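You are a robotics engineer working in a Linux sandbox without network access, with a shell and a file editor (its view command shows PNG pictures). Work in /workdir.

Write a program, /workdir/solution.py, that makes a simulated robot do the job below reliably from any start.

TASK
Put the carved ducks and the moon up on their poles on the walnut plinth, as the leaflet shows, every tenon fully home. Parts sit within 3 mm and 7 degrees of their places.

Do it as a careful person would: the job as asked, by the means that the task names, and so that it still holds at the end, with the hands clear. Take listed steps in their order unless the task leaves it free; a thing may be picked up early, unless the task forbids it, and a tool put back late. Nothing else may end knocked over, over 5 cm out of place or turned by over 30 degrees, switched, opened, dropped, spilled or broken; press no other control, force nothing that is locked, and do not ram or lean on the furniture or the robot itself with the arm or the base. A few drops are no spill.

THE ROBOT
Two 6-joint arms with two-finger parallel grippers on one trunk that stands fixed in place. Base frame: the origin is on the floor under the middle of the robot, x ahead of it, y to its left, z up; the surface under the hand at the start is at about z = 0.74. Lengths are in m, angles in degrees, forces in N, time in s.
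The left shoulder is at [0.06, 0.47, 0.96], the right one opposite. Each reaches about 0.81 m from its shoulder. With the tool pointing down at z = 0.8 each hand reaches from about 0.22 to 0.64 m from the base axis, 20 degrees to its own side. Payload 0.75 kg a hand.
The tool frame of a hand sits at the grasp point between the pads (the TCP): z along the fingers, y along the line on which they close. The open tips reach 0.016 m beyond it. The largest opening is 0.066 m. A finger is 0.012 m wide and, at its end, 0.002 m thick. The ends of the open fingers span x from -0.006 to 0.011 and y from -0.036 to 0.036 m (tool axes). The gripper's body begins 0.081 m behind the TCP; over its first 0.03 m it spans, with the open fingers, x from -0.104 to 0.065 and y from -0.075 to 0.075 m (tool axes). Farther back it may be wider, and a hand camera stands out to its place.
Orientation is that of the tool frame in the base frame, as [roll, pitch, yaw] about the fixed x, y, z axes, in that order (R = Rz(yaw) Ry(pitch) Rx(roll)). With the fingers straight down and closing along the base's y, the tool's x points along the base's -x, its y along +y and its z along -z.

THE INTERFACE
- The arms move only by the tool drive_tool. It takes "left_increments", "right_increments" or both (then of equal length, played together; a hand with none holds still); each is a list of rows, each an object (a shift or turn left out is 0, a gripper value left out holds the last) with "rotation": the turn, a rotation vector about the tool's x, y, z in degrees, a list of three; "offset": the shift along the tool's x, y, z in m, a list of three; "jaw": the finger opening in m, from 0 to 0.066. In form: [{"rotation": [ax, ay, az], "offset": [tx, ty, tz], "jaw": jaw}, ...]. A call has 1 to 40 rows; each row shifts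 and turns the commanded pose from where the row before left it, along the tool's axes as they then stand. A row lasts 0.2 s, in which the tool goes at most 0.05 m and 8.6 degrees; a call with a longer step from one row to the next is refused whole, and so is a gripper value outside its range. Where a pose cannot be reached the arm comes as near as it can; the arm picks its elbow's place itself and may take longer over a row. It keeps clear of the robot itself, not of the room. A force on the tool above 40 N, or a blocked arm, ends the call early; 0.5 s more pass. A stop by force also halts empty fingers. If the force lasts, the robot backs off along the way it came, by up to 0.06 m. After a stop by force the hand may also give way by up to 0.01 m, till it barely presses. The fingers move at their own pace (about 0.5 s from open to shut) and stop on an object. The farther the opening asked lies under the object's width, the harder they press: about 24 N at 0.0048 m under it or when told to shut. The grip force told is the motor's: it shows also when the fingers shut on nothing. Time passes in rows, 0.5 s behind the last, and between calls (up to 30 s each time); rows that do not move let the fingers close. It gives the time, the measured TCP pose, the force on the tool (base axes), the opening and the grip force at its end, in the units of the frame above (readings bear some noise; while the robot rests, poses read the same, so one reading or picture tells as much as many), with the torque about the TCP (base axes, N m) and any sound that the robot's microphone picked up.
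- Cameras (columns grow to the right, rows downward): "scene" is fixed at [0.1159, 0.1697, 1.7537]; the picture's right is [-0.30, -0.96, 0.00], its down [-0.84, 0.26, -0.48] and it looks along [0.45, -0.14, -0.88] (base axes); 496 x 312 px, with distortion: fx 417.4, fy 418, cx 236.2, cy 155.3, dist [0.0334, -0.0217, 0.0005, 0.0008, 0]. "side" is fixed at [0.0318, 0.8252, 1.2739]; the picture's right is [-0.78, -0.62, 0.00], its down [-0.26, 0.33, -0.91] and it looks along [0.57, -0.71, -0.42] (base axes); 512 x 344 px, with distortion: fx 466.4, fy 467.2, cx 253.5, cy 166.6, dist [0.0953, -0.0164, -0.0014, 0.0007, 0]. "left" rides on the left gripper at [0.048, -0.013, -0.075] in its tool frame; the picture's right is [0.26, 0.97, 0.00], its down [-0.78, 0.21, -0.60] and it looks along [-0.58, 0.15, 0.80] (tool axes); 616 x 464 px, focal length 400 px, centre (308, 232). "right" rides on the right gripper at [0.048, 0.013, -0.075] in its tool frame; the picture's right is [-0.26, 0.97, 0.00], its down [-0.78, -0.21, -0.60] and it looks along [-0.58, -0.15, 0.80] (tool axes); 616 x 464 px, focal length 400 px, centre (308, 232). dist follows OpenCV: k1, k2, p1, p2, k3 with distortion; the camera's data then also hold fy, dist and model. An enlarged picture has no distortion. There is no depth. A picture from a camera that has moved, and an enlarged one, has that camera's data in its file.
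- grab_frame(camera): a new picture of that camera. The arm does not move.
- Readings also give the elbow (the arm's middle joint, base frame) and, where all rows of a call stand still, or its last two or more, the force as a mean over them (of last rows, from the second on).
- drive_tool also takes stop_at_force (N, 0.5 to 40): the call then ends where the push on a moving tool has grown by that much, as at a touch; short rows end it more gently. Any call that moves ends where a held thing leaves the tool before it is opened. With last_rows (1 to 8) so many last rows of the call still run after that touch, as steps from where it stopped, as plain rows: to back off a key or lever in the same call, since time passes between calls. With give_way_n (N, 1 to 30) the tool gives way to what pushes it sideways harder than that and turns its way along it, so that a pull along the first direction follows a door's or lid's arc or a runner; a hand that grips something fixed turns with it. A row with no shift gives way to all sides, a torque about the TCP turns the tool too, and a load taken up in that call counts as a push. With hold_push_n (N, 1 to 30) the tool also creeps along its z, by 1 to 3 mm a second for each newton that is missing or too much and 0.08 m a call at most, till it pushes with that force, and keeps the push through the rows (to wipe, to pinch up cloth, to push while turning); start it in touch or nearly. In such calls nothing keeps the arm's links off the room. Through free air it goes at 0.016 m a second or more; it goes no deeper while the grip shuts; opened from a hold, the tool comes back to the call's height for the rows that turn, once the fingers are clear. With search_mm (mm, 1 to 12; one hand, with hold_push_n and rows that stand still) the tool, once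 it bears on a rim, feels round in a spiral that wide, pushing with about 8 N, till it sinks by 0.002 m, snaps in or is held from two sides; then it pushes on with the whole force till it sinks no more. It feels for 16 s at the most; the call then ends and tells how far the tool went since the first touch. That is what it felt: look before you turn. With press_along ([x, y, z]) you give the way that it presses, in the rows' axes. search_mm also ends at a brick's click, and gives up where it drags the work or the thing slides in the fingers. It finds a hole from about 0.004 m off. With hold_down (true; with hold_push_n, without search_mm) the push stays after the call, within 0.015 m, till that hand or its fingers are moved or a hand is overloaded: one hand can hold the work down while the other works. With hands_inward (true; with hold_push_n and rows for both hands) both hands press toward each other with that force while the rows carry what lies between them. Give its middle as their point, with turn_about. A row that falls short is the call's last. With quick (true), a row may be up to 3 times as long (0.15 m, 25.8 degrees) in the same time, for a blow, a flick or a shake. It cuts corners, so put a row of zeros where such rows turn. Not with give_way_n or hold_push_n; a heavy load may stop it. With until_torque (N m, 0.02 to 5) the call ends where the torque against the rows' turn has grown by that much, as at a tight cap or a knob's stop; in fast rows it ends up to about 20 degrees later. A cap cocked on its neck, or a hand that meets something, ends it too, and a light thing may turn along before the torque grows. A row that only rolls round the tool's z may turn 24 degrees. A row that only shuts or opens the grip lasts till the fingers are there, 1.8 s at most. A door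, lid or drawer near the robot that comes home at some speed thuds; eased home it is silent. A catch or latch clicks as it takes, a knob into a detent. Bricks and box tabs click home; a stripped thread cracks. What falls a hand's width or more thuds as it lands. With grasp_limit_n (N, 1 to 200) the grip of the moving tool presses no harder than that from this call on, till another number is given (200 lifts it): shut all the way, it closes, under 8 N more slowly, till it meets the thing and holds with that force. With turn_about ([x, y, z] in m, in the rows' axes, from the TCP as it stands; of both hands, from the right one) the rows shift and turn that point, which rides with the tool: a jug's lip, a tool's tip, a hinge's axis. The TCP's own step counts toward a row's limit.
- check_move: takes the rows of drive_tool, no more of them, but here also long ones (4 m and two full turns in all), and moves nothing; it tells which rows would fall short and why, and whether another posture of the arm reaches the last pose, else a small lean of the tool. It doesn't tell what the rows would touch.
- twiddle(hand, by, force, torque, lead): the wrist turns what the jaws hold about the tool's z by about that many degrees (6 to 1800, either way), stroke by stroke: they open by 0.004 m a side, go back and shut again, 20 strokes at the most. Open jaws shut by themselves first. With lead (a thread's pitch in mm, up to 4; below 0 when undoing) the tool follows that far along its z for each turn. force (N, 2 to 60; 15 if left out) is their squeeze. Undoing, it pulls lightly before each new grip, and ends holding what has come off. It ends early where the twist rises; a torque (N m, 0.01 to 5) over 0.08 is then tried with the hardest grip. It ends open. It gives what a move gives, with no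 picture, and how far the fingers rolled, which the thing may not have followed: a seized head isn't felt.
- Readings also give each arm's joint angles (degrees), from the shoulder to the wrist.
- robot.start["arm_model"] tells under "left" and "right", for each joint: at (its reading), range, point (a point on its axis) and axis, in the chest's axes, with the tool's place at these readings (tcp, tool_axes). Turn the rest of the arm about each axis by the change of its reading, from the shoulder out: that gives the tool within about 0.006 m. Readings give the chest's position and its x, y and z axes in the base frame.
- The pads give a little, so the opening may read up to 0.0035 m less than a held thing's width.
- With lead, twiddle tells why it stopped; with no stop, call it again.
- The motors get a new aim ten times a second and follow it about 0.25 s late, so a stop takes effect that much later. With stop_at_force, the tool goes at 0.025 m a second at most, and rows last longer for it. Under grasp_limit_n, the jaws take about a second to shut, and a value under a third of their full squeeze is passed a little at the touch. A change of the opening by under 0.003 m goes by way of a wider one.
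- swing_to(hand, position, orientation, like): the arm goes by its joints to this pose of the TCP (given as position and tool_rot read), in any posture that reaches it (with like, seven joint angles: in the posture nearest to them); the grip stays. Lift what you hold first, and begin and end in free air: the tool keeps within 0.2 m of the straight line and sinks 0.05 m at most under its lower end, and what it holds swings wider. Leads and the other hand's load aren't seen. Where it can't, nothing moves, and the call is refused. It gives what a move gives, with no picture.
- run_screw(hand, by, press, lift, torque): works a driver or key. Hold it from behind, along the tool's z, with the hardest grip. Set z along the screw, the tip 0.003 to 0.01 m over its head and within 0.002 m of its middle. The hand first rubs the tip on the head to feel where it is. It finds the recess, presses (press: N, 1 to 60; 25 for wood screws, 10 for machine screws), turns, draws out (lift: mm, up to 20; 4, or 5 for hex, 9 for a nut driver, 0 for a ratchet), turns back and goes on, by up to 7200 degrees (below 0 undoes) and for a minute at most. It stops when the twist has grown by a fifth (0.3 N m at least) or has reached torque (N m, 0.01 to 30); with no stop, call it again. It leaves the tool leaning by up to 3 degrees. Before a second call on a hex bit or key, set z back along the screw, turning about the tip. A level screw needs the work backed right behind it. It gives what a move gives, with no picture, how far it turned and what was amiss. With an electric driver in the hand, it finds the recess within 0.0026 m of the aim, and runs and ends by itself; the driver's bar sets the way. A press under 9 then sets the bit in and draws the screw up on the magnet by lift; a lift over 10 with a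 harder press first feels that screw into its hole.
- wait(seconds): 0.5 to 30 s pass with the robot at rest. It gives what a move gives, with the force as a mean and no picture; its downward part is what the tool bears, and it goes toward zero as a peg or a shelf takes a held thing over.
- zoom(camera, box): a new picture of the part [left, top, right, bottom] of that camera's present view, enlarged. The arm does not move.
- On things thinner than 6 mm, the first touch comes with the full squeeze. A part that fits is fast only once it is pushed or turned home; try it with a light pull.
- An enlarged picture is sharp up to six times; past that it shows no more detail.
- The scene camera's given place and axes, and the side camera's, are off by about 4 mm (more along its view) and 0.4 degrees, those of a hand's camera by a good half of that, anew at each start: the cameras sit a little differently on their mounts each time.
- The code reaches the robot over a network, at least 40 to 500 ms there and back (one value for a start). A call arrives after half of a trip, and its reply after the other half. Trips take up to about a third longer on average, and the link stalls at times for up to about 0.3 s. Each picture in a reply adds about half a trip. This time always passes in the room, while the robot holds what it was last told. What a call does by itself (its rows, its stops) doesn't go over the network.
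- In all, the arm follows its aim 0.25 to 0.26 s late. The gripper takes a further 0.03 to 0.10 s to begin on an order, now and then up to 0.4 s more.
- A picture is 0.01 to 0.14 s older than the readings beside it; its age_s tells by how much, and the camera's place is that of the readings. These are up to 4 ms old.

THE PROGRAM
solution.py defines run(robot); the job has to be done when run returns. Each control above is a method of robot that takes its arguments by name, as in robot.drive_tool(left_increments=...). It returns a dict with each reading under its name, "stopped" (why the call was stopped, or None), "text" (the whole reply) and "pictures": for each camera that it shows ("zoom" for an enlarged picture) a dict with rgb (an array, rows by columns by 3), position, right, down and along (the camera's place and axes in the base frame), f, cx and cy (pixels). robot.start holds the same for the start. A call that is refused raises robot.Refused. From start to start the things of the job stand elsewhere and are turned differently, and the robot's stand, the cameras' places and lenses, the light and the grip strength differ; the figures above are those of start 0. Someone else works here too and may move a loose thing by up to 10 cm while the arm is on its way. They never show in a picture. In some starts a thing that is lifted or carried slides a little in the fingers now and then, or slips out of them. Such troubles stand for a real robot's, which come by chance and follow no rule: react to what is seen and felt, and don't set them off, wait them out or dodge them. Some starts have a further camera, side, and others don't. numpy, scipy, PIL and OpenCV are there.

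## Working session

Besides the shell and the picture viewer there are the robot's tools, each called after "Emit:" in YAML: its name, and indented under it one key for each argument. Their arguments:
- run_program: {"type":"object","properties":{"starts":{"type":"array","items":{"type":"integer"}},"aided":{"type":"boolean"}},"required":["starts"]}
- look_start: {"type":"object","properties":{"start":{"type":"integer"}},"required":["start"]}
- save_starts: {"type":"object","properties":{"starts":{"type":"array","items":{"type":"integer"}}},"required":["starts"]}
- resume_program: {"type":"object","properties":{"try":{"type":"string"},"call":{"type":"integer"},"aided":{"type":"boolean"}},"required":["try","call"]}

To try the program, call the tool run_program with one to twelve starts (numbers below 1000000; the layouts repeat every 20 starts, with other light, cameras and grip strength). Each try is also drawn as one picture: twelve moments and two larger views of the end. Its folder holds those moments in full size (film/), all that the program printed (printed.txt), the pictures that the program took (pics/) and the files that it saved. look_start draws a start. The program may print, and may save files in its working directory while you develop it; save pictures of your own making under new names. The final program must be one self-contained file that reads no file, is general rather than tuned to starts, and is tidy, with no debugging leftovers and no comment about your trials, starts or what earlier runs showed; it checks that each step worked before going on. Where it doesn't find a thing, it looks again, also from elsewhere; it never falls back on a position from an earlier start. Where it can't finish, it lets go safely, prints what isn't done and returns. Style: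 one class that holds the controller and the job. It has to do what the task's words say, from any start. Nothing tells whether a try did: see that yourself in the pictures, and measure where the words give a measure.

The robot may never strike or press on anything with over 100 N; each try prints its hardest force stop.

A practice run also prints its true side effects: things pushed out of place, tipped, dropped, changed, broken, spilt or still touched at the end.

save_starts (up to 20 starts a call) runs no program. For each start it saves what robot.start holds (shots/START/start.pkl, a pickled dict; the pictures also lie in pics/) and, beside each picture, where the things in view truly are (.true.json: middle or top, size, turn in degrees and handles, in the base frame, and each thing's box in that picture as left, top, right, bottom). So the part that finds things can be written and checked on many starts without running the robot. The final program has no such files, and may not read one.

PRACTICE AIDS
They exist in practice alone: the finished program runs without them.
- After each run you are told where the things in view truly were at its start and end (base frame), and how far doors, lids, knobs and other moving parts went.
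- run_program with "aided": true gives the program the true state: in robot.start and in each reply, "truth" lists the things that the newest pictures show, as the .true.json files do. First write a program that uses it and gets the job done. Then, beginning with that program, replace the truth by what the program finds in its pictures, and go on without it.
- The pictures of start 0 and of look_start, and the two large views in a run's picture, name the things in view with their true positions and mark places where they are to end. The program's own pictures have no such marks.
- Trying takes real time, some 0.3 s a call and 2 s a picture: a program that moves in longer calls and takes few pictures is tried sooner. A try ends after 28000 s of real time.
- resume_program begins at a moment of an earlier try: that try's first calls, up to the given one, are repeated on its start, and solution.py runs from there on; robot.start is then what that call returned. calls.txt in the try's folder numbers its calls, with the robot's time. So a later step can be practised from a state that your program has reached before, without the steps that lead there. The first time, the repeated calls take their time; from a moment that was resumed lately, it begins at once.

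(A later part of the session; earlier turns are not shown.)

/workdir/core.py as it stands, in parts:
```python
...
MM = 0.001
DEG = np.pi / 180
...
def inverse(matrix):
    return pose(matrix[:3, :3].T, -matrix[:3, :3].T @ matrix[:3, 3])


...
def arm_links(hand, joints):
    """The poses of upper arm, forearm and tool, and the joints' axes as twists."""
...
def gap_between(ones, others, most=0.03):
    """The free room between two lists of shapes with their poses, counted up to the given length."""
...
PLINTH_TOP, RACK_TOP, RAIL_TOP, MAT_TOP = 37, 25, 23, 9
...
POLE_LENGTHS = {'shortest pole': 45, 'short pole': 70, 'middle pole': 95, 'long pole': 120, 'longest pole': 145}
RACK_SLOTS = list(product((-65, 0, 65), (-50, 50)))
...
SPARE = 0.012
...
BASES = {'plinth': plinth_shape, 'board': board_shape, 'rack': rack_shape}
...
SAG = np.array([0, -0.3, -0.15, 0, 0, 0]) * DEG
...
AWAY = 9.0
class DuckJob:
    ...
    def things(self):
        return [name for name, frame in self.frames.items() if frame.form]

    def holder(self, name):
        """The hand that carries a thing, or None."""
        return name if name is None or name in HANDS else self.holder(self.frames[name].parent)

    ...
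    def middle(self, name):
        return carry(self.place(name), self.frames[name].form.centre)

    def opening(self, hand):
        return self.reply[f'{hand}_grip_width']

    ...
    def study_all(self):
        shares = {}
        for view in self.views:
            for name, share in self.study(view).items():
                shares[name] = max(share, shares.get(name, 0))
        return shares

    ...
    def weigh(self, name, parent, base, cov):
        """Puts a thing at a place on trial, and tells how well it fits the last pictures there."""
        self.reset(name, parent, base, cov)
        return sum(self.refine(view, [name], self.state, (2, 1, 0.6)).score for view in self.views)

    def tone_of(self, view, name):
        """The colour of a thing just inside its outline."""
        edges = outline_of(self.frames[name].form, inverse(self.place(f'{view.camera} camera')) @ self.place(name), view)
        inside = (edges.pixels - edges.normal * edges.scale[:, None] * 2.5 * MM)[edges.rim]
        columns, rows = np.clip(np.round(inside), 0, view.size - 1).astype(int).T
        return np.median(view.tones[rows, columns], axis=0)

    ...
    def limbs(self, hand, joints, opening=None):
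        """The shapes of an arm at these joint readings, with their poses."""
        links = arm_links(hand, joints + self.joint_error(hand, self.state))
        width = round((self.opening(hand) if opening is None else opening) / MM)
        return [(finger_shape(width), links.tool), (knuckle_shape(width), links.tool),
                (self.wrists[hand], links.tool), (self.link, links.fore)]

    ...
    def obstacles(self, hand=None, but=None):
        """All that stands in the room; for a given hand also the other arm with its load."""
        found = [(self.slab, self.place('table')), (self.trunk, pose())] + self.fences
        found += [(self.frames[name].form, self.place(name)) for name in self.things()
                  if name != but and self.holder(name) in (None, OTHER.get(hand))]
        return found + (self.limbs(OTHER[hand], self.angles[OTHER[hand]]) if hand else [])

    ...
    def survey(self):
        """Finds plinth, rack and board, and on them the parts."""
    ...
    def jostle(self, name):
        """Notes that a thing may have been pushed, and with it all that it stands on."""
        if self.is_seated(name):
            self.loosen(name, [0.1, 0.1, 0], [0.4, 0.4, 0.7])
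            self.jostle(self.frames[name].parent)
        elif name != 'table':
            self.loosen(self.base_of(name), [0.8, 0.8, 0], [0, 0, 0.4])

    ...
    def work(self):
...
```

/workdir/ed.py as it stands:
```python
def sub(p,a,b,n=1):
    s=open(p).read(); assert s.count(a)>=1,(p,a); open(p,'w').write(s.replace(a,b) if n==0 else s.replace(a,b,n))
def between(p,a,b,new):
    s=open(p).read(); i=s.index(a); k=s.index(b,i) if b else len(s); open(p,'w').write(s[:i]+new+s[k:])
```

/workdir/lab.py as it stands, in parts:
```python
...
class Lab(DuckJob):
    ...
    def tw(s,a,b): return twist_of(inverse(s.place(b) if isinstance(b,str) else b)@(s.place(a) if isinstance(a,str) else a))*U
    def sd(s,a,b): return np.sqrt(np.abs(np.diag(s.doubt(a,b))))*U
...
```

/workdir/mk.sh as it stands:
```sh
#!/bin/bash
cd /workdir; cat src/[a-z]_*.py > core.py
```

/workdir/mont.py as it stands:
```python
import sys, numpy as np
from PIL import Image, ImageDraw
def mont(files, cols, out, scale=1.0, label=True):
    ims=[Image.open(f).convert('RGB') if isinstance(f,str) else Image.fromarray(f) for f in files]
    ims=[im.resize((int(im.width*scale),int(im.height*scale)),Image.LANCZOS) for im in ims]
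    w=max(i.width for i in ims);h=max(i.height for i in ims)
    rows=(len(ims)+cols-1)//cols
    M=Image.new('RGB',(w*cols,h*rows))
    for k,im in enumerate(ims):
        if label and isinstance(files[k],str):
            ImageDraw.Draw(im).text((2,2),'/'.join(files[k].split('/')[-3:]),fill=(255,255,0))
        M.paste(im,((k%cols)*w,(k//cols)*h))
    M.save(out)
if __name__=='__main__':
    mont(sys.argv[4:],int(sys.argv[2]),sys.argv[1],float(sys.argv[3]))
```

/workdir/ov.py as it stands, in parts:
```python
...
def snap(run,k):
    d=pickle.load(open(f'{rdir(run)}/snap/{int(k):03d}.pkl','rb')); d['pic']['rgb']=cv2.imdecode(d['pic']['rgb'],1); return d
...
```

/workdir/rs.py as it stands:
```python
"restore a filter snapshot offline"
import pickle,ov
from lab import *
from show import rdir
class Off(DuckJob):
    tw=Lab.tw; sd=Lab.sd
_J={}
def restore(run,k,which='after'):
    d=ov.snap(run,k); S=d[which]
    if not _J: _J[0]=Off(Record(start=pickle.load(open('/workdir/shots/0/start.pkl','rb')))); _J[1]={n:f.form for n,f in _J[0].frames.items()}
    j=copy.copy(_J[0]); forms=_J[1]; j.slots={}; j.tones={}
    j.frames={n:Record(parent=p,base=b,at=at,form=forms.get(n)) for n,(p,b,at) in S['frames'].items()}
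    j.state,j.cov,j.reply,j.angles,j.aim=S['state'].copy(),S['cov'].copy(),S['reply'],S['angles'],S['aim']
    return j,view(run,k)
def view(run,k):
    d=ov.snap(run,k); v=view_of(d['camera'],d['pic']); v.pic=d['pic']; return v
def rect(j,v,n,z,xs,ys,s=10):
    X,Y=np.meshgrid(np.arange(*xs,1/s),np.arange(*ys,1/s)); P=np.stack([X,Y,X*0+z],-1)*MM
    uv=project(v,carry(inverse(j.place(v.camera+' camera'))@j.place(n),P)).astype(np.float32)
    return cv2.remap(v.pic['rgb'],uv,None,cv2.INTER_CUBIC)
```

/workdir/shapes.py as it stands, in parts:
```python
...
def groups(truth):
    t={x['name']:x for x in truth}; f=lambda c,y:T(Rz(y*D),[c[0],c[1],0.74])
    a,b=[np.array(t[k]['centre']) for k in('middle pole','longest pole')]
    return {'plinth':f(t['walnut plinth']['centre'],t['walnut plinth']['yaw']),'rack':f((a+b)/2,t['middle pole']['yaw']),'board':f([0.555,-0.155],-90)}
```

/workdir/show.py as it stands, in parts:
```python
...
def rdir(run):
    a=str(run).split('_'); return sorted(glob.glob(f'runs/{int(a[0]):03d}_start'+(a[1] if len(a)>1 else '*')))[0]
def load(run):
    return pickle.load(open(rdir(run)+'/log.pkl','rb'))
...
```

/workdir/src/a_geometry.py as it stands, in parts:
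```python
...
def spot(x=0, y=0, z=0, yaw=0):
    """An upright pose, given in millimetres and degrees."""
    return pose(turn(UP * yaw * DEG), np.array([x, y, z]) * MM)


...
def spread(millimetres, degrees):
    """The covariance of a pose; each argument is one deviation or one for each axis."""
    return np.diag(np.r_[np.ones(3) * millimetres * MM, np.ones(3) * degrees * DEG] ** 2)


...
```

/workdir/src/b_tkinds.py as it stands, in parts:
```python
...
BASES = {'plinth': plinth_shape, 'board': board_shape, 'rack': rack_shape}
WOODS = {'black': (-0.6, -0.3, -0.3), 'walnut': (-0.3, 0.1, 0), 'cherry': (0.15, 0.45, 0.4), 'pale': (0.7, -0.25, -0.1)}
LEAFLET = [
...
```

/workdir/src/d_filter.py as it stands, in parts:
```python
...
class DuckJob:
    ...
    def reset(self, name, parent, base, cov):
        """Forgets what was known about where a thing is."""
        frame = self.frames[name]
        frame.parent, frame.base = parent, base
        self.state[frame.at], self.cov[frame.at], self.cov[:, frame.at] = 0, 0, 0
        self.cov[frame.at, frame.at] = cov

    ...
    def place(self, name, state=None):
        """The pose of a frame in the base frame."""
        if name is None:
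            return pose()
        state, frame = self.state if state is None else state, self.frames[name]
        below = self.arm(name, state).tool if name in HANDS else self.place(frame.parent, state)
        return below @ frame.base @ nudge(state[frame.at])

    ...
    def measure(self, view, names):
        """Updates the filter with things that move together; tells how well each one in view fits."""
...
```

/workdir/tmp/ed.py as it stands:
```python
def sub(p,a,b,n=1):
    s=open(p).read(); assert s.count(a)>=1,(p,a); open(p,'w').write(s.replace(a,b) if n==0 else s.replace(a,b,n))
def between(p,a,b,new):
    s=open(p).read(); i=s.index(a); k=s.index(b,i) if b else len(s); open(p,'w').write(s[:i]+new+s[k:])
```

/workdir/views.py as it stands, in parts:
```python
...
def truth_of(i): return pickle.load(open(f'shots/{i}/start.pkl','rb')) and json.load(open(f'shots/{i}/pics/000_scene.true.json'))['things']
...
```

```bash
cd /workdir && ./mk.sh && ls runs | tail -30 && head -40 runs/016*start0/notes.txt && cat show.py | head -20 && cat views.py | head -30 && python3 -c "
import json
d=json.load(open('shots/0/pics/'+sorted(__import__('os').listdir('shots/0/pics'))[-1])); print(str(d)[:1500])"
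```

```text
003_start0
004_start0
005_start13
005_start6
005_start8
006_start8
007_start8
008_start0
009_start0
010_start0
011_start3
012_start0
013_start0
014_start0
015_start0
016_start0
016_start1
016_start2
016_start3
016_start4
016_start5
016_start6
016_start7
017_start0
017_start4
017_start6
017_start9
018_start0
018_start4
018_start9
[1] measure 0 left {'left': 0.9}
[3] measure 1 right {'right': 0.91}
[6] measure 3 scene {'plinth': 0.89}
[7] measure 4 scene {'board': 0.78}
[8] measure 5 scene {'rack': 0.36}
[9] measure 6 scene {'rack': 0.68}
[10] pic 7 scene f1115 1.9s plinth:88 board:81 rack:84 shortestP:76 moon:79 blackB:85 paleB:84 cherryB:86 walnutB:85
[11] pic 8 scene f1153 1.1s plinth:87 board:79 blackB:88 paleB:87 cherryB:87 walnutB:86 paleH:71 cherryH:77 walnutH:77 blackH:78
[12] pic 9 scene f1089 2.1s plinth:89 rack:79 shortestP:76 middleP:80 shortP:81 longP:81 longestP:77 moon:78
[13] pic 10 side f1157 3.6s plinth:84 board:88 rack:71 shortestP:81 middleP:80 moon:77 blackB:81
[14] pic 11 side f1394 0.7s plinth:83 board:87 blackB:75 paleB:78
[15] pic 12 side f940 0.6s plinth:78 rack:87 shortestP:80 middleP:80 shortP:79 longP:81 longestP:81 moon:78
[19] pic 13 left f400 1.9s plinth:66 board:78 rack:69 shortestP:68 middleP:67 longP:70 longestP:75 moon:81 walnutB:81 blackH:73
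[23] pic 14 right f400 3.9s plinth:62 board:80 paleB:88 cherryB:88 walnutB:89 cherryH:77 walnutH:76 blackH:73
[23] checkpoint survey
[28] pic 15 left f400 0.0s 
[28] route middle pole 5.3s cost 2.7 left (0, 0, np.float64(85.0)) [ 0.   -0.87 -0.5 ]
[28] grasp middle pole left
[32] pic 16 left f400 3.6s plinth:81 board:72 rack:81 shortestP:86 middleP:80 shortP:74 longestP:75 moon:81 blackB:71 walnutB:73 paleH:71 cherryH:69 blackH:72
[36] pic 17 left f400 1.8s plinth:83 board:73 rack:71 shortestP:91 middleP:79 shortP:81 longestP:79 moon:80 blackB:71 walnutB:70 blackH:71
[43] shut [-0.6  -0.35 -1.19  0.06 -0.    0.24] [ 1.8  0.4 -0.8] [-0.01  0.03  0.11] 14.9 24.6
[48] pic 18 left f400 2.1s plinth:83 board:76 moon:75 blackB:72 paleB:72 walnutB:72 paleH:71 cherryH:77 blackH:51 middleP:81
[48] in hand [-0.41 -0.28 -1.6  -0.27  0.13  3.97] [1.55 0.37 0.23 0.22 0.91 0.98] 14.9 23.8
[48] route middle pole 0.0s cost 1.8 left None [-0.   -0.86 -0.5 ]
[48] mount middle pole
[48] checkpoint m_middle_pole
[55] pic 19 right f400 2.5s plinth:74 board:73 rack:84 shortestP:79 shortP:66 paleB:86 cherryB:85 walnutB:85 cherryH:90 walnutH:67 blackH:69 middleP:81
[55] pic 20 left f400 1.0s middleP:85
[55]    see [-6.12  4.94 39.7  -0.16  1.2  -1.85] [3.33 2.52 2.05 0.72 0.85 0.92]
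[56]    glide [-0.37 -1.18 20.75 -0.24  0.56 -0.31] [-9.1 11.7  1.3]
[58]    settle [ 1.06 -0.27 17.3  -0.1  -0.13  0.06] [-8.1 12.6  1.2]
[64] pic 21 right f1749 0.3s plinth:80 middleP:83
[64] pic 22 left f400 0.6s middleP:84
[64] pic 23 scene f2504 0.2s plinth:90
[64] pic 24 side f2817 0.5s plinth:83 board:79 cherryB:81 walnutB:90 middleP:80
[64]    see [ 2.84 -1.21 19.03 -0.18 -0.78 -1.63] [0.22 0.19 0.2  0.2  0.18 0.44]
[69]    settle [-0.47 -1.82 15.02 -0.41 -0.01  0.38] [-4.2  6.6  1.9]
[70]    glide [-0.07  0.76 12.24  0.18 -0.03 -0.07] [-3.6  4.2  3. ]
[71]    glide [ 0.48 -0.51 15.04 -0.24 -0.21  0.14] [ 0.5 -1.  -5.3]
[75] pic 25 right f1736 0.3s plinth:79 middleP:82
import sys,pickle,numpy as np,cv2,glob
from mont import mont
def rdir(run):
    a=str(run).split('_'); return sorted(glob.glob(f'runs/{int(a[0]):03d}_start'+(a[1] if len(a)>1 else '*')))[0]
def load(run):
    return pickle.load(open(rdir(run)+'/log.pkl','rb'))
if __name__=='__main__':
    L=load(sys.argv[1]); ims=[]
    for k in sys.argv[4:]:
        im=L[int(k)]['rgb'].copy(); cv2.putText(im,k+' '+L[int(k)]['tag'],(4,14),0,0.5,(255,255,0)); ims.append(im)
    mont(ims,int(sys.argv[2]),'tmp/a.png',float(sys.argv[3]))
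from shapes import *; from show import load
def truth_of(i): return pickle.load(open(f'shots/{i}/start.pkl','rb')) and json.load(open(f'shots/{i}/pics/000_scene.true.json'))['things']
import pickle
def occ_of(p,C):
    for h in SIGN:
        if p['tag'].endswith(h):
            w=p['read'][h+'_grip_width']; return [(build(finger(w,-1)+finger(w,1)),C@inv(cam_mount(h)),0.003)]
    return []
if __name__=='__main__':
    P=params(); sc=scene(P); V=[]
    for run,st in(('4',0),('5_6',6),('5_13',13),('5_8',8)):
        G=groups(truth_of(st)); objs=[(build(pc),G[g]@M) for g,pc,M in sc]; L=load(run); cur=None
        for i,p in enumerate(L):
            if run=='4' and i>=30: break
            if not p['tag'].split()[-1].startswith('z'):
                C=pic_pose(p); C=coarse(p,C,objs,occ_of(p,C),rng=50 if run=='4' else 8,rots=(-4,-2,0,2,4) if run=='4' else (0,))
                V.append(dict(run=run,st=st,C=C,pics=[p],ids=[i])); E=inv(pic_pose(p))@C; print(run,i,E[:3,3]*1000,rv(E[:3,:3])/D)
            elif i not in(8,17) or run=='4': V[-1]['pics'].append(p); V[-1]['ids'].append(i)
    pickle.dump(V,open('tmp/views.pkl','wb'))
    from mont import mont
    ims=[]
    for v in V[:9]:
        G=groups(truth_of(v['st'])); objs=[(build(pc),G[g]@M) for g,pc,M in sc]; p=v['pics'][0]
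        ims.append(draw(p,visible(objs,p,v['C'],occ_of(p,v['C']))))
    mont(ims,3,'tmp/a.png',0.9)
{'time_s': 0.0, 'things': [{'name': 'walnut plinth', 'centre': [0.546, 0.125, 0.758], 'size': [0.306, 0.13, 0.037], 'yaw': -85.0, 'tilt': 0, 'foot_top_z': [0.74, 0.777], 'box': [207, 174, 315, 256]}, {'name': 'shortest pole', 'centre': [0.51, 0.345, 0.787], 'size': [0.016, 0.016, 0.073], 'yaw': -90.0, 'tilt': 0, 'foot_top_z': [0.751, 0.824], 'box': [205, 236, 217, 269]}, {'name': 'cherry duck body', 'centre': [0.587, -0.11, 0.767], 'size': [0.091, 0.031, 0.037], 'yaw': -90.0, 'tilt': 0, 'foot_top_z': [0.749, 0.786], 'box': [302, 158, 324, 176]}, {'name': 'cherry duck head', 'centre': [0.523, -0.216, 0.781], 'size': [0.045, 0.015, 0.061], 'yaw': -90.0, 'tilt': 0, 'foot_top_z': [0.751, 0.812], 'box': [350, 144, 360, 164]}, {'name': 'short pole', 'centre': [0.51, 0.475, 0.8], 'size': [0.016, 0.016, 0.098], 'yaw': -90.0, 'tilt': 0, 'foot_top_z': [0.751, 0.849], 'box': [143, 260, 161, 311]}, {'name': 'black duck body', 'centre': [0.459, -0.11, 0.767], 'size': [0.091, 0.031, 0.037], 'yaw': -90.0, 'tilt': 0, 'foot_top_z': [0.749, 0.786], 'box': [349, 172, 369, 191]}, {'name': 'black duck head', 'centre': [0.651, -0.216, 0.781], 'size': [0.045, 0.015, 0.061], 'yaw': -90.0, 'tilt': 0, 'foot_top_z': [0.751, 0.812], 'box': [308, 132, 318, 153]}, {'name': 'middle pole', 'centre': [0.51, 0.41, 0.812], 'size': [0.016, 0.016, 0.123], 'yaw': -90.0, 'tilt': 0, 'foot_top_z': [0.751, 0.874], 'box': [175, 227, 191, 289]}, {'name': 'pale duck body', 'centre': [0.523, -0.11, 0.767], 'size': [0.091
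```

```bash
cd /workdir && cat > t11.py <<'E'
from rs import *
for st in range(8):
    run=f'16_{st}'
    ks=[k for k in range(6,14) if os.path.exists(f'{rdir(run)}/snap/{k:03d}.pkl')]
    cams={k:ov.snap(run,k)['camera'] for k in ks}
    k=[k for k in ks if cams[k]=='scene'][1]
    j,v=restore(run,k)
    for piece in ('body','head'):
        T=np.array([j.tone_of(v,f'{w} {piece}') for w in WOODS])
        print(st,piece,T.mean(0),(T-T.mean(0)).round(2).tolist().__repr__()[:0],*[t for t in T-T.mean(0)])
E
python3 t11.py
```

```text
0 body [4.45 0.32 0.45]  [-0.54 -0.27 -0.38] [-0.27  0.06 -0.04] [0.1  0.43 0.56] [ 0.71 -0.22 -0.13]
0 head [4.49 0.34 0.52]  [-0.57 -0.23 -0.33] [-0.22  0.05 -0.04] [0.1  0.4  0.54] [ 0.69 -0.22 -0.16]
1 body [4.37 0.41 0.61]  [-0.61 -0.28 -0.41] [-0.23  0.07 -0.03] [0.11 0.44 0.59] [ 0.73 -0.23 -0.16]
1 head [4.39 0.42 0.63]  [-0.5  -0.25 -0.4 ] [-0.22  0.04 -0.02] [0.07 0.42 0.56] [ 0.65 -0.22 -0.14]
2 body [4.66 0.39 0.54]  [-0.61 -0.25 -0.37] [-0.22  0.08 -0.02] [0.11 0.42 0.58] [ 0.72 -0.25 -0.18]
2 head [4.73 0.39 0.56]  [-0.58 -0.22 -0.35] [-0.22  0.07 -0.02] [0.12 0.4  0.55] [ 0.67 -0.25 -0.18]
3 body [4.41 0.34 0.51]  [-0.53 -0.27 -0.41] [-0.27  0.06 -0.04] [0.09 0.44 0.58] [ 0.72 -0.22 -0.12]
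3 head [4.46 0.35 0.57]  [-0.56 -0.24 -0.35] [-0.25  0.03 -0.04] [0.1  0.43 0.54] [ 0.71 -0.22 -0.15]
4 body [4.54 0.32 0.48]  [-0.52 -0.26 -0.38] [-0.29  0.05 -0.04] [0.09 0.43 0.57] [ 0.72 -0.22 -0.15]
4 head [4.58 0.32 0.5 ]  [-0.55 -0.25 -0.36] [-0.25  0.05 -0.02] [0.09 0.41 0.54] [ 0.71 -0.21 -0.15]
5 body [4.6  0.37 0.52]  [-0.46 -0.26 -0.37] [-0.3   0.06 -0.04] [0.07 0.42 0.55] [ 0.69 -0.22 -0.14]
5 head [4.61 0.38 0.56]  [-0.57 -0.23 -0.34] [-0.24  0.04 -0.02] [0.11 0.4  0.51] [ 0.7  -0.22 -0.15]
6 body [4.4  0.46 0.62]  [-0.45 -0.26 -0.38] [-0.3   0.02 -0.09] [0.05 0.45 0.58] [ 0.7  -0.21 -0.1 ]
6 head [4.43 0.48 0.7 ]  [-0.61 -0.26 -0.39] [-0.27  0.04 -0.05] [0.1  0.43 0.56] [ 0.79 -0.21 -0.12]
7 body [4.4  0.29 0.32]  [-0.56 -0.26 -0.39] [-0.27  0.04 -0.05] [0.11 0.44 0.56] [ 0.72 -0.22 -0.12]
7 head [4.46 0.31 0.38]  [-0.58 -0.24 -0.37] [-0.24  0.03 -0.04] [0.1  0.43 0.55] [ 0.72 -0.22 -0.14]
```

```bash
cd /workdir && python3 - <<'E'
from ed import *
sub('src/b_tkinds.py',"WOODS = {'black': (-0.6, -0.3, -0.3), 'walnut': (-0.3, 0.1, 0), 'cherry': (0.15, 0.45, 0.4), 'pale': (0.7, -0.25, -0.1)}",
"WOODS = {'black': (-0.55, -0.25, -0.35), 'walnut': (-0.25, 0.05, -0.05), 'cherry': (0.1, 0.4, 0.55),\n         'pale': (0.7, -0.2, -0.15)}")
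import json
for st in range(20):
    d=json.load(open(f'shots/{st}/pics/000_scene.true.json'))
    print(st,[k for k in d if k not in('things','time_s')],[t['name'] for t in d['things'] if not any(w in t['name'] for w in('pole','duck ','moon','plinth'))], __import__('os').listdir(f'shots/{st}/pics').__len__())
E
ls shots/0 shots/0/pics start0 start0/pics; ls runs/016_start0 runs/016_start0/film
```

```text
0 [] [] 12
1 [] ['blue duster'] 12
2 [] [] 12
3 [] ['green t-shirt'] 12
4 [] [] 12
5 [] [] 12
6 [] ['green t-shirt'] 12
7 [] [] 12
8 [] [] 12
9 [] ['blue duster'] 12
10 [] [] 12
11 [] [] 12
12 [] [] 12
13 [] [] 12
14 [] [] 12
15 [] [] 12
16 [] [] 12
17 [] [] 12
18 [] ['green t-shirt'] 12
19 [] [] 12
shots/0:
pics
start.pkl

shots/0/pics:
000_left.json
000_left.png
000_left.true.json
000_right.json
000_right.png
000_right.true.json
000_scene.json
000_scene.png
000_scene.true.json
000_side.json
000_side.png
000_side.true.json

start0:
pics

start0/pics:
000_left.json
000_left.png
000_right.json
000_right.png
000_scene.json
000_scene.png
000_side.json
000_side.png
runs/016_start0:
calls.txt
ck
data.pkl
film
film.png
notes.txt
ov
pics
printed.txt
replies.txt
snap
solution.py

runs/016_start0/film:
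00_0s.png
01_18s.png
02_34s.png
03_53s.png
04_65s.png
05_91s.png
06_103s.png
07_123s.png
08_139s.png
09_168s.png
10_188s.png
11_209s.png
```

View /workdir/start0/pics/000_scene.png

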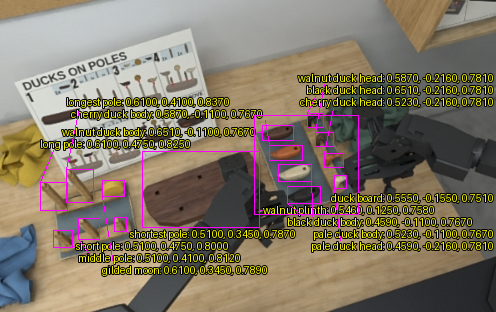

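```bash
cd /workdir && python3 - <<'E'
import cv2,numpy as np
from mont import mont
ims=[]
for st in range(20):
    im=cv2.imread(f'shots/{st}/pics/000_scene.png')[...,::-1]
    ims.append(cv2.resize(im[10:190,0:260],None,fx=1.5,fy=1.5,interpolation=cv2.INTER_CUBIC))
mont(ims,5,'tmp/a.png',1)
E
```

```text
(no output)
```

View /workdir/tmp/a.png

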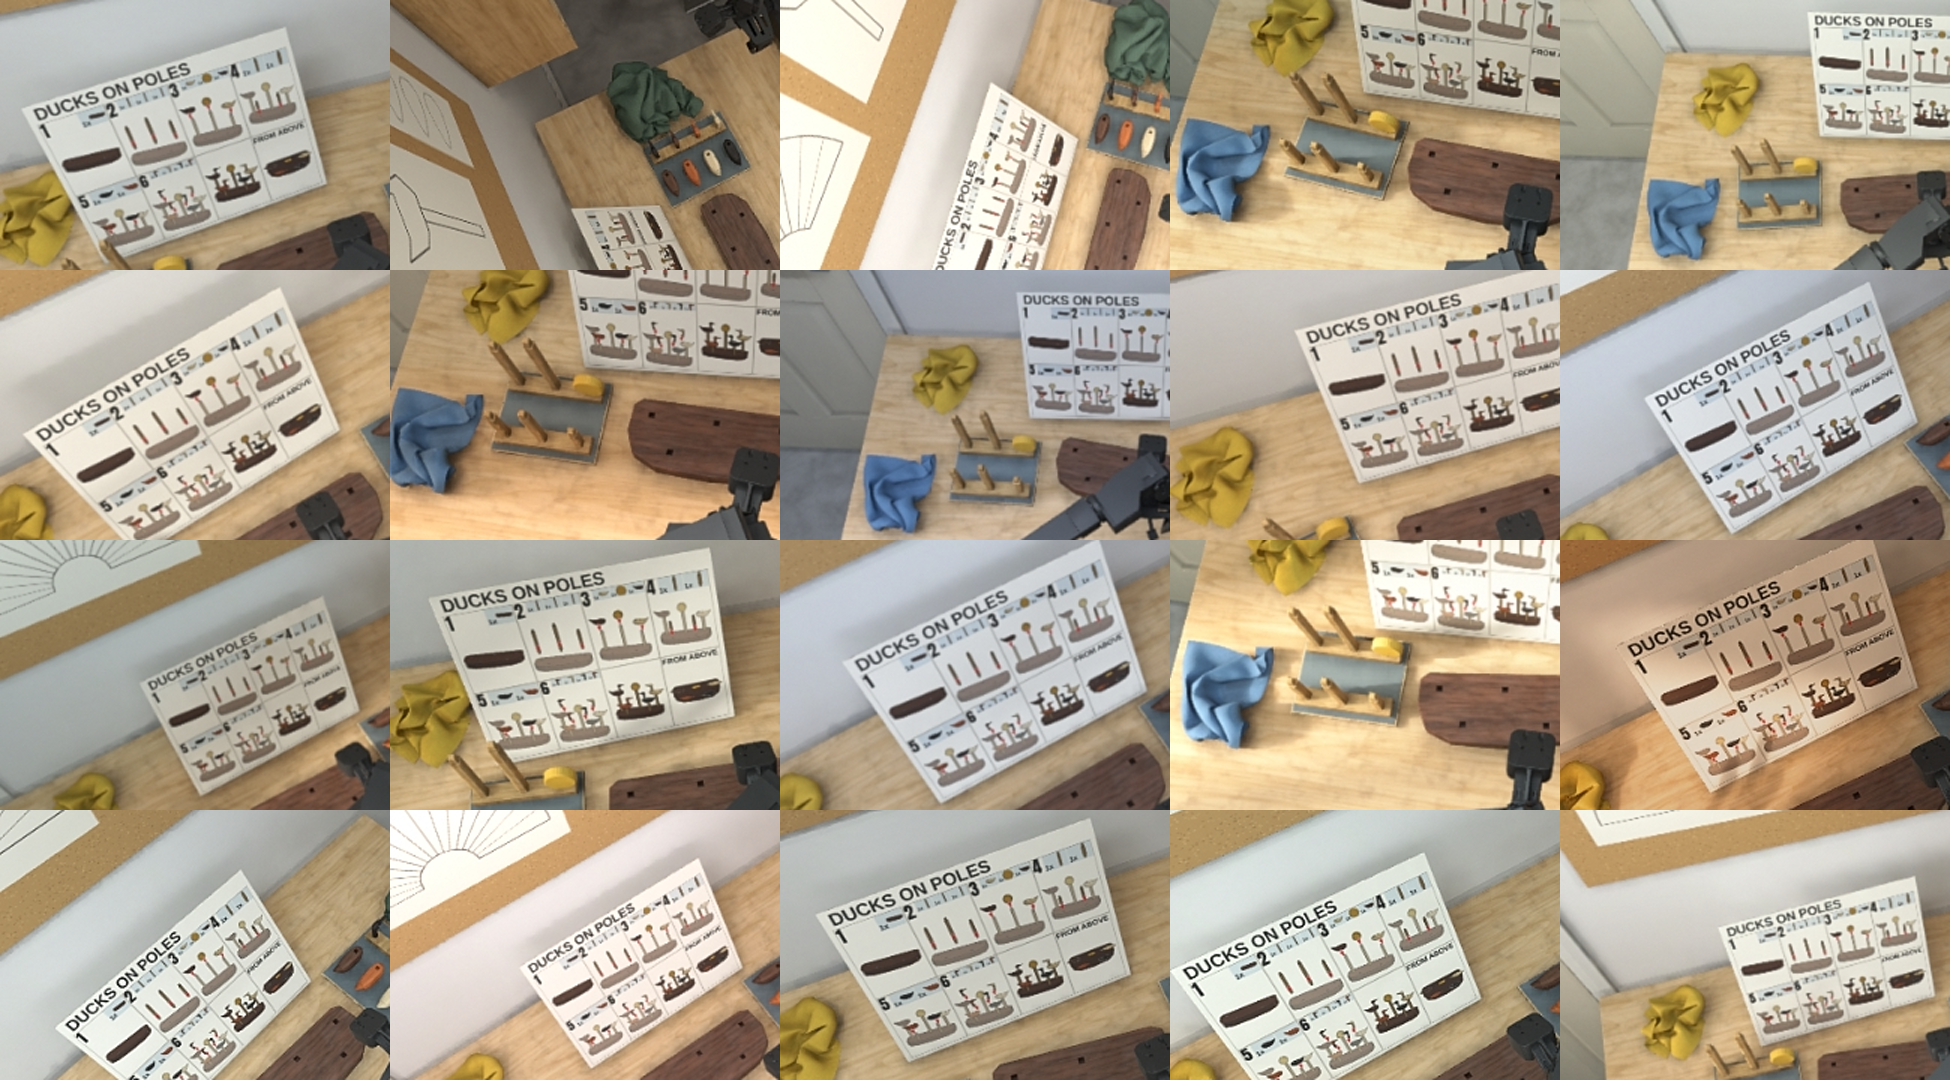

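```bash
cd /workdir && ./mk.sh && cat > t11.py <<'E'
from rs import *
import re
names, slots = [*POLE_LENGTHS, 'moon'], [spot(*slot, RACK_TOP) for slot in RACK_SLOTS]
for st in range(8):
    run=f'16_{st}'
    ks=[k for k in range(6,15) if os.path.exists(f'{rdir(run)}/snap/{k:03d}.pkl')]
    cams={k:ov.snap(run,k)['camera'] for k in ks}
    k=[k for k in ks if cams[k]=='scene'][2]; k2=[k for k in ks if cams[k]=='side'][2]
    for use in ([k],[k,k2]):
        j,v=restore(run,use[-1]); j.views=[view(run,u) for u in use]
        cov, costs = spread([0.4, 0.4, 0.1], [0.4, 0.4, 1]), []
        for n in names: j.reset(n,'table',spot(z=AWAY/MM),cov)
        t=time.time()
        for name in names:
            costs.append([-j.weigh(name, 'rack', slot, cov) for slot in slots])
            j.reset(name, 'table', spot(z=AWAY / MM), cov)
        costs=np.array(costs)
        from itertools import permutations
        r=sorted((costs[range(6),p].sum(),p) for p in permutations(range(6)))
        print(st,len(use),f'{time.time()-t:.1f}s',r[0][1],round(r[0][0],1),round(r[1][0]-r[0][0],1),r[1][1])
E
python3 t11.py
```

```text
0 1 1.8s (4, 0, 2, 1, 3, 5) -76.8 11.3 (4, 2, 0, 1, 3, 5)
0 2 3.2s (4, 0, 2, 1, 3, 5) -188.7 23.6 (0, 4, 2, 1, 3, 5)
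1 1 1.6s (4, 0, 2, 1, 3, 5) -49.0 4.9 (0, 4, 2, 1, 3, 5)
1 2 3.1s (4, 0, 2, 1, 3, 5) -162.3 16.2 (0, 4, 2, 1, 3, 5)
2 1 1.6s (4, 0, 2, 1, 3, 5) -50.8 5.9 (4, 2, 0, 1, 3, 5)
2 2 3.2s (4, 0, 2, 1, 3, 5) -164.3 19.4 (0, 4, 2, 1, 3, 5)
3 1 1.9s (4, 0, 2, 1, 3, 5) -83.2 10.4 (0, 4, 2, 1, 3, 5)
3 2 3.6s (4, 0, 2, 1, 3, 5) -201.5 23.7 (4, 2, 0, 1, 3, 5)
4 1 1.9s (4, 0, 2, 1, 3, 5) -68.2 10.5 (4, 2, 0, 1, 3, 5)
4 2 3.8s (4, 0, 2, 1, 3, 5) -183.9 22.5 (4, 2, 0, 1, 3, 5)
5 1 2.2s (4, 0, 2, 1, 3, 5) -64.3 11.3 (4, 2, 0, 1, 3, 5)
5 2 4.3s (4, 0, 2, 1, 3, 5) -169.9 22.3 (0, 4, 2, 1, 3, 5)
6 1 2.2s (4, 0, 2, 1, 3, 5) -80.2 9.6 (4, 2, 0, 1, 3, 5)
6 2 3.5s (4, 0, 2, 1, 3, 5) -201.4 19.6 (4, 2, 0, 1, 3, 5)
7 1 2.0s (4, 0, 2, 1, 3, 5) -74.5 11.1 (4, 2, 0, 1, 3, 5)
7 2 3.3s (4, 0, 2, 1, 3, 5) -88.5 11.1 (4, 2, 0, 1, 3, 5)
```

```bash
cd /workdir && grep -n -B6 "seated" runs/016_start1/notes.txt | cut -c1-220; grep -n -B5 "seated" runs/016_start2/notes.txt | cut -c1-220
```

```text
64-[112] pic 35 right f1407 0.8s plinth:89 rack:72 longestP:78 moon:89 longP:78
65-[112] pic 36 left f400 1.3s plinth:90 cherryB:62 walnutH:76 longP:83
66-[112]    see [ 0.04  0.5   1.57  0.09  0.31 -0.55] [0.34 0.22 0.26 0.18 0.27 0.38]
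67-[115]    glide [-16.25   2.62  29.57   0.97   0.14  -0.77] [10.6 -2.9 -2.9]
68-[119] pic 37 right f1407 0.9s plinth:89 rack:69 longP:83 longestP:77 moon:88
69-[119] pic 38 left f400 1.0s plinth:90 board:70 longP:78 cherryB:72 walnutH:81
70:[119] seated [ 0.    0.07  0.01  0.01  0.25 -0.58]
--
125-[232] pic 64 right f1086 0.8s longP:79 longestP:72 walnutB:80
126-[232] pic 65 left f400 0.8s longP:76 walnutB:67
127-[232]    see [-0.55  0.56  1.39  1.43  0.09 -0.23] [0.29 0.28 0.31 0.36 0.21 0.37]
128-[235]    glide [-23.81 -24.45   0.23   1.45   0.39  -0.46] [ 4.5 -1.  -5.2]
129-[239] pic 66 right f1080 0.8s longP:81 longestP:76 walnutB:76
130-[239] pic 67 left f400 0.3s longP:74 walnutB:61
131:[239] seated [-0.17 -0.06  0.01 -0.05 -0.37  0.02]
--
171-[318] pic 85 right f1366 1.0s longP:80 longestP:89 moon:90 walnutB:78 walnutH:58
172-[318] pic 86 left f400 1.2s plinth:90 longP:80 walnutB:80 walnutH:59
173-[318] RECALL walnut head
174-[318] measure 85 right {'walnut head': 0.57}
175-[318] measure 86 left {'walnut head': 0.6}
176-[318] recall walnut head False
177:[318] seated [ 0.    0.06 -0.03 -0.05  0.14  0.15]
39-[70] pic 24 left f400 1.8s plinth:86 cherryB:58 walnutH:69 longP:78
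40-[70]    see [-0.29  0.6   0.13 -0.25  0.37 -0.23] [0.35 0.24 0.27 0.2  0.28 0.41]
41-[73]    glide [-15.91   2.28  28.96   0.57   0.61  -0.7 ] [10.  -2.9 -4.1]
42-[77] pic 25 right f1401 1.1s plinth:89 rack:71 longP:87 longestP:85 moon:91
43-[77] pic 26 left f400 1.9s plinth:89 board:74 longP:74 cherryB:85 walnutB:69 walnutH:87
44:[77] seated [-0.    0.13  0.07 -0.02  0.1  -0.08]
--
71-[126] pic 37 left f400 0.8s plinth:91 rack:75 longP:85 longestP:80
72-[126]    see [ 0.52 -0.26  0.92  0.41 -0.62  0.38] [0.74 0.96 0.69 0.18 0.22 0.36]
73-[129]    glide [  4.04 -18.39  27.68   0.22  -0.6    0.04] [10.1 -9.  -2. ]
74-[133] pic 38 right f1440 1.1s plinth:90 rack:63 longP:83 longestP:86 moon:81
75-[133] pic 39 left f695 0.5s plinth:91 longestP:84
76:[133] seated [ 0.01  0.03 -0.01 -0.2   0.   -0.1 ]
--
103-[177] pic 50 left f400 0.9s plinth:88 rack:76 longP:78 moon:76
104-[177]    see [-0.21  0.41  0.67  0.24  0.09 -0.31] [0.62 0.24 0.3  0.19 1.11 0.31]
105-[180]    glide [-20.02  -1.6   29.18   0.04   0.56  -0.67] [ 1.8 -2.4 -3.2]
106-[184] pic 51 right f1077 1.2s rack:84 shortestP:85 middleP:86 longP:86 longestP:82 moon:84
107-[184] pic 52 left f400 1.1s plinth:75 rack:70 shortestP:76 longP:78 moon:72
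108:[184] seated [ 0.01 -0.07 -0.07  0.18  0.02 -0.04]
--
138-[232] pic 63 left f400 1.0s plinth:90 board:83 shortP:81
139-[232]    see [-0.04 -0.15  0.35  0.09 -0.23  0.52] [0.18 0.42 0.3  0.38 0.19 0.47]
140-[235]    glide [  0.01 -18.42  26.83  -0.26   0.33   0.18] [ 7.9 -9.2 -3.9]
141-[239] pic 64 right f1093 0.7s plinth:84 shortP:84 longestP:82
142-[239] pic 65 left f400 1.0s plinth:91 board:83 shortP:82 paleB:64
143:[239] seated [-0.02  0.01 -0.    0.08  0.01  0.28]
--
186-[338] pic 86 left f400 1.4s board:64 shortP:78 cherryB:69 cherryH:69 walnutH:78 blackB:81
187-[338]    see [-0.82  0.38  0.04  0.02  0.15 -0.1 ] [0.44 0.15 0.25 0.28 0.22 0.28]
188-[341]    glide [35.63 -2.97 -2.43  0.43  0.3   0.51] [ 7.  -3.1 -5.9]
189-[345] pic 87 right f1091 1.1s plinth:89 rack:90 shortP:88 longP:84 longestP:84 blackB:78
190-[345] pic 88 left f400 1.1s plinth:81 board:75 shortP:74 blackB:83 paleB:70 cherryB:71 walnutH:80
191:[345] seated [-0.14  0.02 -0.07  0.09 -0.05  0.11]
```

```bash
cd /workdir && cat > t12.py <<'E'
from rs import *
import re
for st in range(8):
    run=f'16_{st}'; L=open(f'{rdir(run)}/notes.txt').read().split('\n'); pics=[]
    for l in L:
        m=re.match(r'\[\d+\] pic (\d+)',l)
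        if m: pics.append(int(m[1]))
        m=re.match(r'\[\d+\] mount (.*)',l)
        if m: name=m[1]
        if ' seated ' in l:
            j,v=restore(run,pics[-2],'before'); j.views=[view(run,k) for k in pics[-2:]]
            support,seat=SEATS[name]
            j.reset(name, support, seat, spread([0.15, 0.15, 1.2], [0.5, 0.5, 1])); j.jostle(support)
            sh=j.study_all()
            cov=spread([0.15, 0.15, 1.2], [0.5, 0.5, 1]); t=time.time()
            bases = [seat @ spot(z=height) for height in range(0, 15, 2)]
            w=[j.weigh(name, support, base, cov) for base in bases]
            j.reset(name,support,bases[np.argmax(w)],cov)
            share=[j.measure(v,[name]).get(name,0) for v in j.views]
            print(st,name,np.round(w),np.round(share,2),j.tw(name,j.place(support)@seat),j.sd(name,support)[2].round(2),f'{time.time()-t:.1f}s')
E
python3 t12.py
```

```text
1 long pole [96. 95. 85. 81. 76. 77. 76. 77.] [0.84 0.78] [-0.01  0.03 -0.02  0.04  0.35 -0.6 ] 0.21 1.5s
1 walnut body [ 61.  60.  -0.  -9. -11. -16. -18. -17.] [0.75 0.65] [-0.09  0.02  0.08 -0.08 -0.16  0.02] 0.33 2.5s
1 walnut head [44. 38. 19. 13.  8. 11.  5.  3.] [0.74 0.71] [-0.02  0.05 -0.09 -0.12 -0.17 -0.03] 0.18 1.7s
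2 long pole [96. 96. 81. 73. 73. 72. 70. 69.] [0.88 0.74] [ 0.01  0.07  0.36  0.07  0.22 -0.81] 0.2 1.2s
2 longest pole [96. 96. 90. 84. 82. 82. 79. 78.] [0.86 0.84] [ 0.    0.01 -0.01 -0.23 -0.01 -0.1 ] 0.24 1.4s
2 moon [64. 64. 37. 34. 11.  9.  6. -1.] [0.84 0.72] [ 0.    0.01 -0.11  0.23  0.01 -0.02] 0.28 1.2s
2 short pole [64. 60. 58. 43. 41. 36. 36. 35.] [0.84 0.82] [-0.01  0.01 -0.01  0.08  0.01  0.32] 0.25 1.3s
2 black body [56. 28. 24.  2. -1.  2. -4. -4.] [0.85 0.89] [-0.1   0.02  0.04  0.15  0.34  0.39] 0.21 1.1s
3 shortest pole [65. 62. 43. 39. 38. 34. 25. 27.] [0.83 0.86] [ 0.01  0.01 -0.56  0.23 -0.24 -0.03] 0.24 1.2s
3 cherry body [ 60.  58.   5.   1.  -2.  -9. -11. -10.] [0.77 0.87] [-0.03  0.04 -0.02  0.07 -0.06  0.29] 0.17 1.2s
3 cherry head [47. 44. 32. 20. 20. 17. 10.  5.] [0.83 0.84] [-0.    0.07  0.23 -0.05 -0.04 -0.59] 0.19 1.1s
5 long pole [102. 101.  88.  84.  82.  80.  80.  79.] [0.83 0.83] [ 0.01 -0.02  0.11  0.01  0.16 -0.74] 0.21 1.4s
5 walnut body [ 66.  35.  14. -14. -13. -19. -21. -18.] [0.75 0.8 ] [ 0.   -0.   -0.44  0.01 -0.19 -0.19] 0.33 2.0s
5 walnut head [50. 43. 20. 11.  9.  5.  5.  3.] [0.8  0.76] [ 0.04  0.01  0.07 -0.06 -0.04 -1.23] 0.18 1.4s
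6 long pole [109. 108.  94.  89.  86.  86.  85.  82.] [0.84 0.85] [-0.    0.07  0.21 -0.1   0.31 -0.87] 0.2 1.4s
7 shortest pole [70. 69. 45. 43. 34. 28. 27. 22.] [0.87 0.82] [-0.01  0.09  0.12  0.1  -0.03 -0.16] 0.23 1.4s
7 cherry body [58. 50.  1. -1. -4. -6. -7. -7.] [0.81 0.85] [-0.05  0.08 -0.43 -0.08  0.33  0.12] 0.16 1.3s
7 cherry head [51. 46. 21.  9. 10.  5.  2. -5.] [0.8  0.81] [0.02 0.03 0.17 0.18 0.05 0.2 ] 0.17 1.4s
```

```bash
cd /workdir && cat t4.py | head -30; cat > sand.py <<'E'
"offline sandbox: an ideal robot with the true layout"
import pickle,time
from core import *
import shapes as SH
from views import truth_of
np.set_printoptions(precision=2,suppress=True,linewidth=200)
class Refused(Exception): pass
class Sand(DuckJob):
    def __init__(s,st,survey=True):
        super().__init__(Record(wait=lambda **k:0,Refused=Refused,start=pickle.load(open(f'/workdir/shots/{st}/start.pkl','rb')))); s.G=SH.groups(truth_of(st))
        if survey: s.survey()
    def find(s,name):
        if name in BASES and s.middle(name)[2]>2: s.reset(name,'table',inverse(s.place('table'))@s.G[name],spread(0,0))
        return True
    def deal(s,names,parent,slots,costs,cov):
        order=(4,0,2,1,3,5) if parent=='rack' else (0,3,2,1) if 'body' in names[0] else (3,2,1,0)
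        super().deal(names,parent,slots,-np.eye(len(names))[list(order)],cov)
    def weigh(s,name,parent,base,cov): s.reset(name,parent,base,cov); return 0
    def tone_of(s,v,n): return np.zeros(3)
    def picture(s,camera,*a,**k): return s.lenses[camera]
    def measure(s,view,names): return {n:.9 for n in names}
    def look(s,cameras,*a,**k): s.views=[s.lenses[c] for c in cameras]; return {n:.9 for n in s.things()}
    def follow(s,hand,stations,**k): s.angles[hand]=stations[-1]; s.aim[hand]=stations[-1]+SAG; return s.drive(hand,stations,**k)
    def drive(s,hand,stations,jaw=None,**k):
        if jaw is not None: s.reply[hand+'_grip_width']=jaw or s.opening(hand)-SPARE-MM
        return True
E
cat > t7.py <<'E'
from sand import *
import sys,traceback
class S2(Sand):
    def route(s,n):
        t=time.time(); r=super().route(n); w=r.start
        if not s.holder(n) or time.time()-t>8: print('route',n,f'{time.time()-t:.1f}s',round(r.cost,1),w.hand,np.round(w.hold.point or 0),(s.place(n)@w.hold.pose)[:3,2],r.taker and r.taker.hand)
        return r
    def travel(s,h,goal,jaw=None,pace=1):
        try:
            t=time.time(); super().travel(h,goal,jaw); t=time.time()-t
            if t>2: print('   travel',h,round(t,1))
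        except Setback:
            ob=s.obstacles(h)
            print(''.join(traceback.format_stack()[-5:-1]))
            for q in (s.angles[h],goal): print((q/DEG).round(),arm_links(h,q).tool[:3,3],[[round(gap_between([l],[o])*1000) for l in s.limbs(h,q,jaw)] for o in ob if gap_between(s.limbs(h,q,jaw),[o])<.015])
            raise
    def watch(s,h,*a,**k):
        r=super().watch(h,*a,**k)
        if not r: print('   NO WATCH',h,a[1])
        return r
for st in sys.argv[1:]:
    t=time.time(); j=S2(int(st),False); j.work(); print(st,'board',j.place('board')[:3,3],f'{time.time()-t:.0f}s')
E
(python3 t7.py 0 > tmp/o0.txt 2>&1 &) ; python3 t7.py 1; sleep 5; cat tmp/o0.txt
```

```text
import sys
from t3 import *
def why(j,n,w,where):
    names=['table','trunk','fB','fR','fP']+[m for m in j.things() if m!=n]; ob=j.obstacles(but=n); T=where@w.hold.pose; res=[]
    for sn,st in(('at',T),('back',backed(T)),('up',shifted(T,UP*LIFT))):
        for ln,l in zip(('fing','knu','wrist','link'),j.limbs(w.hand,j.solve(w.hand,st),w.hold.width+SPARE)):
            for nm,o in zip(names,ob): res.append((gap_between([l],[o])*1000,sn,ln,nm))
    res.sort(); seen=set(); out=[]
    for g,sn,ln,nm in res:
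        if (ln,nm) not in seen and g<8: seen.add((ln,nm)); out.append(f'{ln}/{nm}/{sn}:{g:.0f}')
    return min(r[0] for r in res),' '.join(out[:3])
def table(j,n,where,top=7):
    L=[]
    for hand,hold in product(HANDS,j.kinds[n].grips):
        T=where@hold.pose
        if T[2,2]<.3 and j.strain(hand,T,j.angles[hand])<np.inf and j.fits(n,hold):
            w=Record(hand=hand,hold=hold,cost=hold.cost+j.strain(hand,T,j.angles[hand])); l=j.limbs(hand,j.solve(hand,T),hold.width+SPARE); L.append((min(gap_between(l,j.obstacles(but=n)),.004)*1000-w.cost,w))
    print(n,len(L))
    for g,w in sorted(L,key=lambda e:-e[0])[:top]: print('  ',desc(j,n,w,where),why(j,n,w,where)[1])
if __name__=='__main__':
  j=Sand(int(sys.argv[1]))
  for step in LEAFLET:
    for n,(sup,seat) in step.items():
        if 'body' in n:
            if 'black' not in n: table(j,n,j.place(n),4)
            table(j,n,j.place(sup)@seat,5)
        j.reset(n,sup,seat,spread(0,0))
route middle pole 4.9s 1.8 left [ 0.  0. 85.] [-0.08  0.86 -0.5 ] None
route longest pole 3.8s 1.9 left [  0.   0. 104.] [ 0.5   0.04 -0.87] None
route long pole 3.8s 1.1 left [ 0.  0. 60.] [ 0.04 -0.5  -0.87] None
route pale body 3.4s 8.7 right [ 3  0 14] [-0.   -0.26 -0.97] left
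route moon 1.3s 2.1 left [ 0  0 23] [ 0.06 -0.7  -0.71] None
route walnut body 1.8s 8.6 right [10  0 14] [ 0.    0.26 -0.97] left
route short pole 4.8s 1.2 left [ 0.  0. 27.] [-0.04  0.5  -0.87] None
route shortest pole 4.6s 1.5 left [ 0.  0. 35.] [ 0.04 -0.5  -0.87] None
route black body 3.9s 8.5 right [ 3  0 14] [-0.   -0.26 -0.97] left
route cherry body 3.2s 8.8 right [17  0 14] [ 0.    0.26 -0.97] left
route pale head 6.7s 7.9 right [-1.  0. 40.] [ 0.16  0.71 -0.69] left
route cherry head 4.8s 6.1 right [-1.  0. 40.] [-0.22  0.   -0.97] left
route walnut head 5.3s 6.7 right [-1.  0. 40.] [-0.22  0.   -0.97] left
route black head 3.5s 6.6 right [-1.  0. 40.] [ 0.22 -0.   -0.97] left
All parts are home.
1 board [ 0.55 -0.16  0.74] 103s
route middle pole 5.1s 2.5 left [ 0.  0. 85.] [ 0.   -0.87 -0.5 ] None
route longest pole 3.6s 1.9 left [ 0.  0. 88.] [-0.    0.5  -0.87] None
   travel left 2.2
route long pole 3.6s 0.9 left [ 0.  0. 43.] [ 0.   -0.5  -0.87] None
route pale body 5.5s 8.6 right [ 3  0 14] [-0.   -0.26 -0.97] left
route moon 0.8s 1.9 left [ 0  0 23] [ 0.   -0.71 -0.71] None
route walnut body 2.5s 8.7 right [10  0 14] [ 0.    0.26 -0.97] left
route short pole 4.4s 1.2 left [ 0.  0. 27.] [ 0.    0.5  -0.87] None
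route shortest pole 4.6s 1.4 left [ 0.  0. 35.] [-0.   -0.5  -0.87] None
route black body 4.6s 8.4 right [ 3  0 14] [-0.   -0.5  -0.87] left
route cherry body 2.3s 8.1 right [17  0 14] [ 0.    0.26 -0.97] left
route pale head 5.6s 7.4 right [-1.  0. 40.] [ 0.16  0.71 -0.69] left
route cherry head 4.5s 6.1 right [-1.  0. 40.] [-0.22  0.   -0.97] left
route walnut head 5.8s 6.7 right [-1.  0. 40.] [-0.22  0.   -0.97] left
route black head 3.5s 6.4 right [-1.  0. 40.] [ 0.22 -0.   -0.97] left
All parts are home.
0 board [ 0.55 -0.16  0.74] 108s
```

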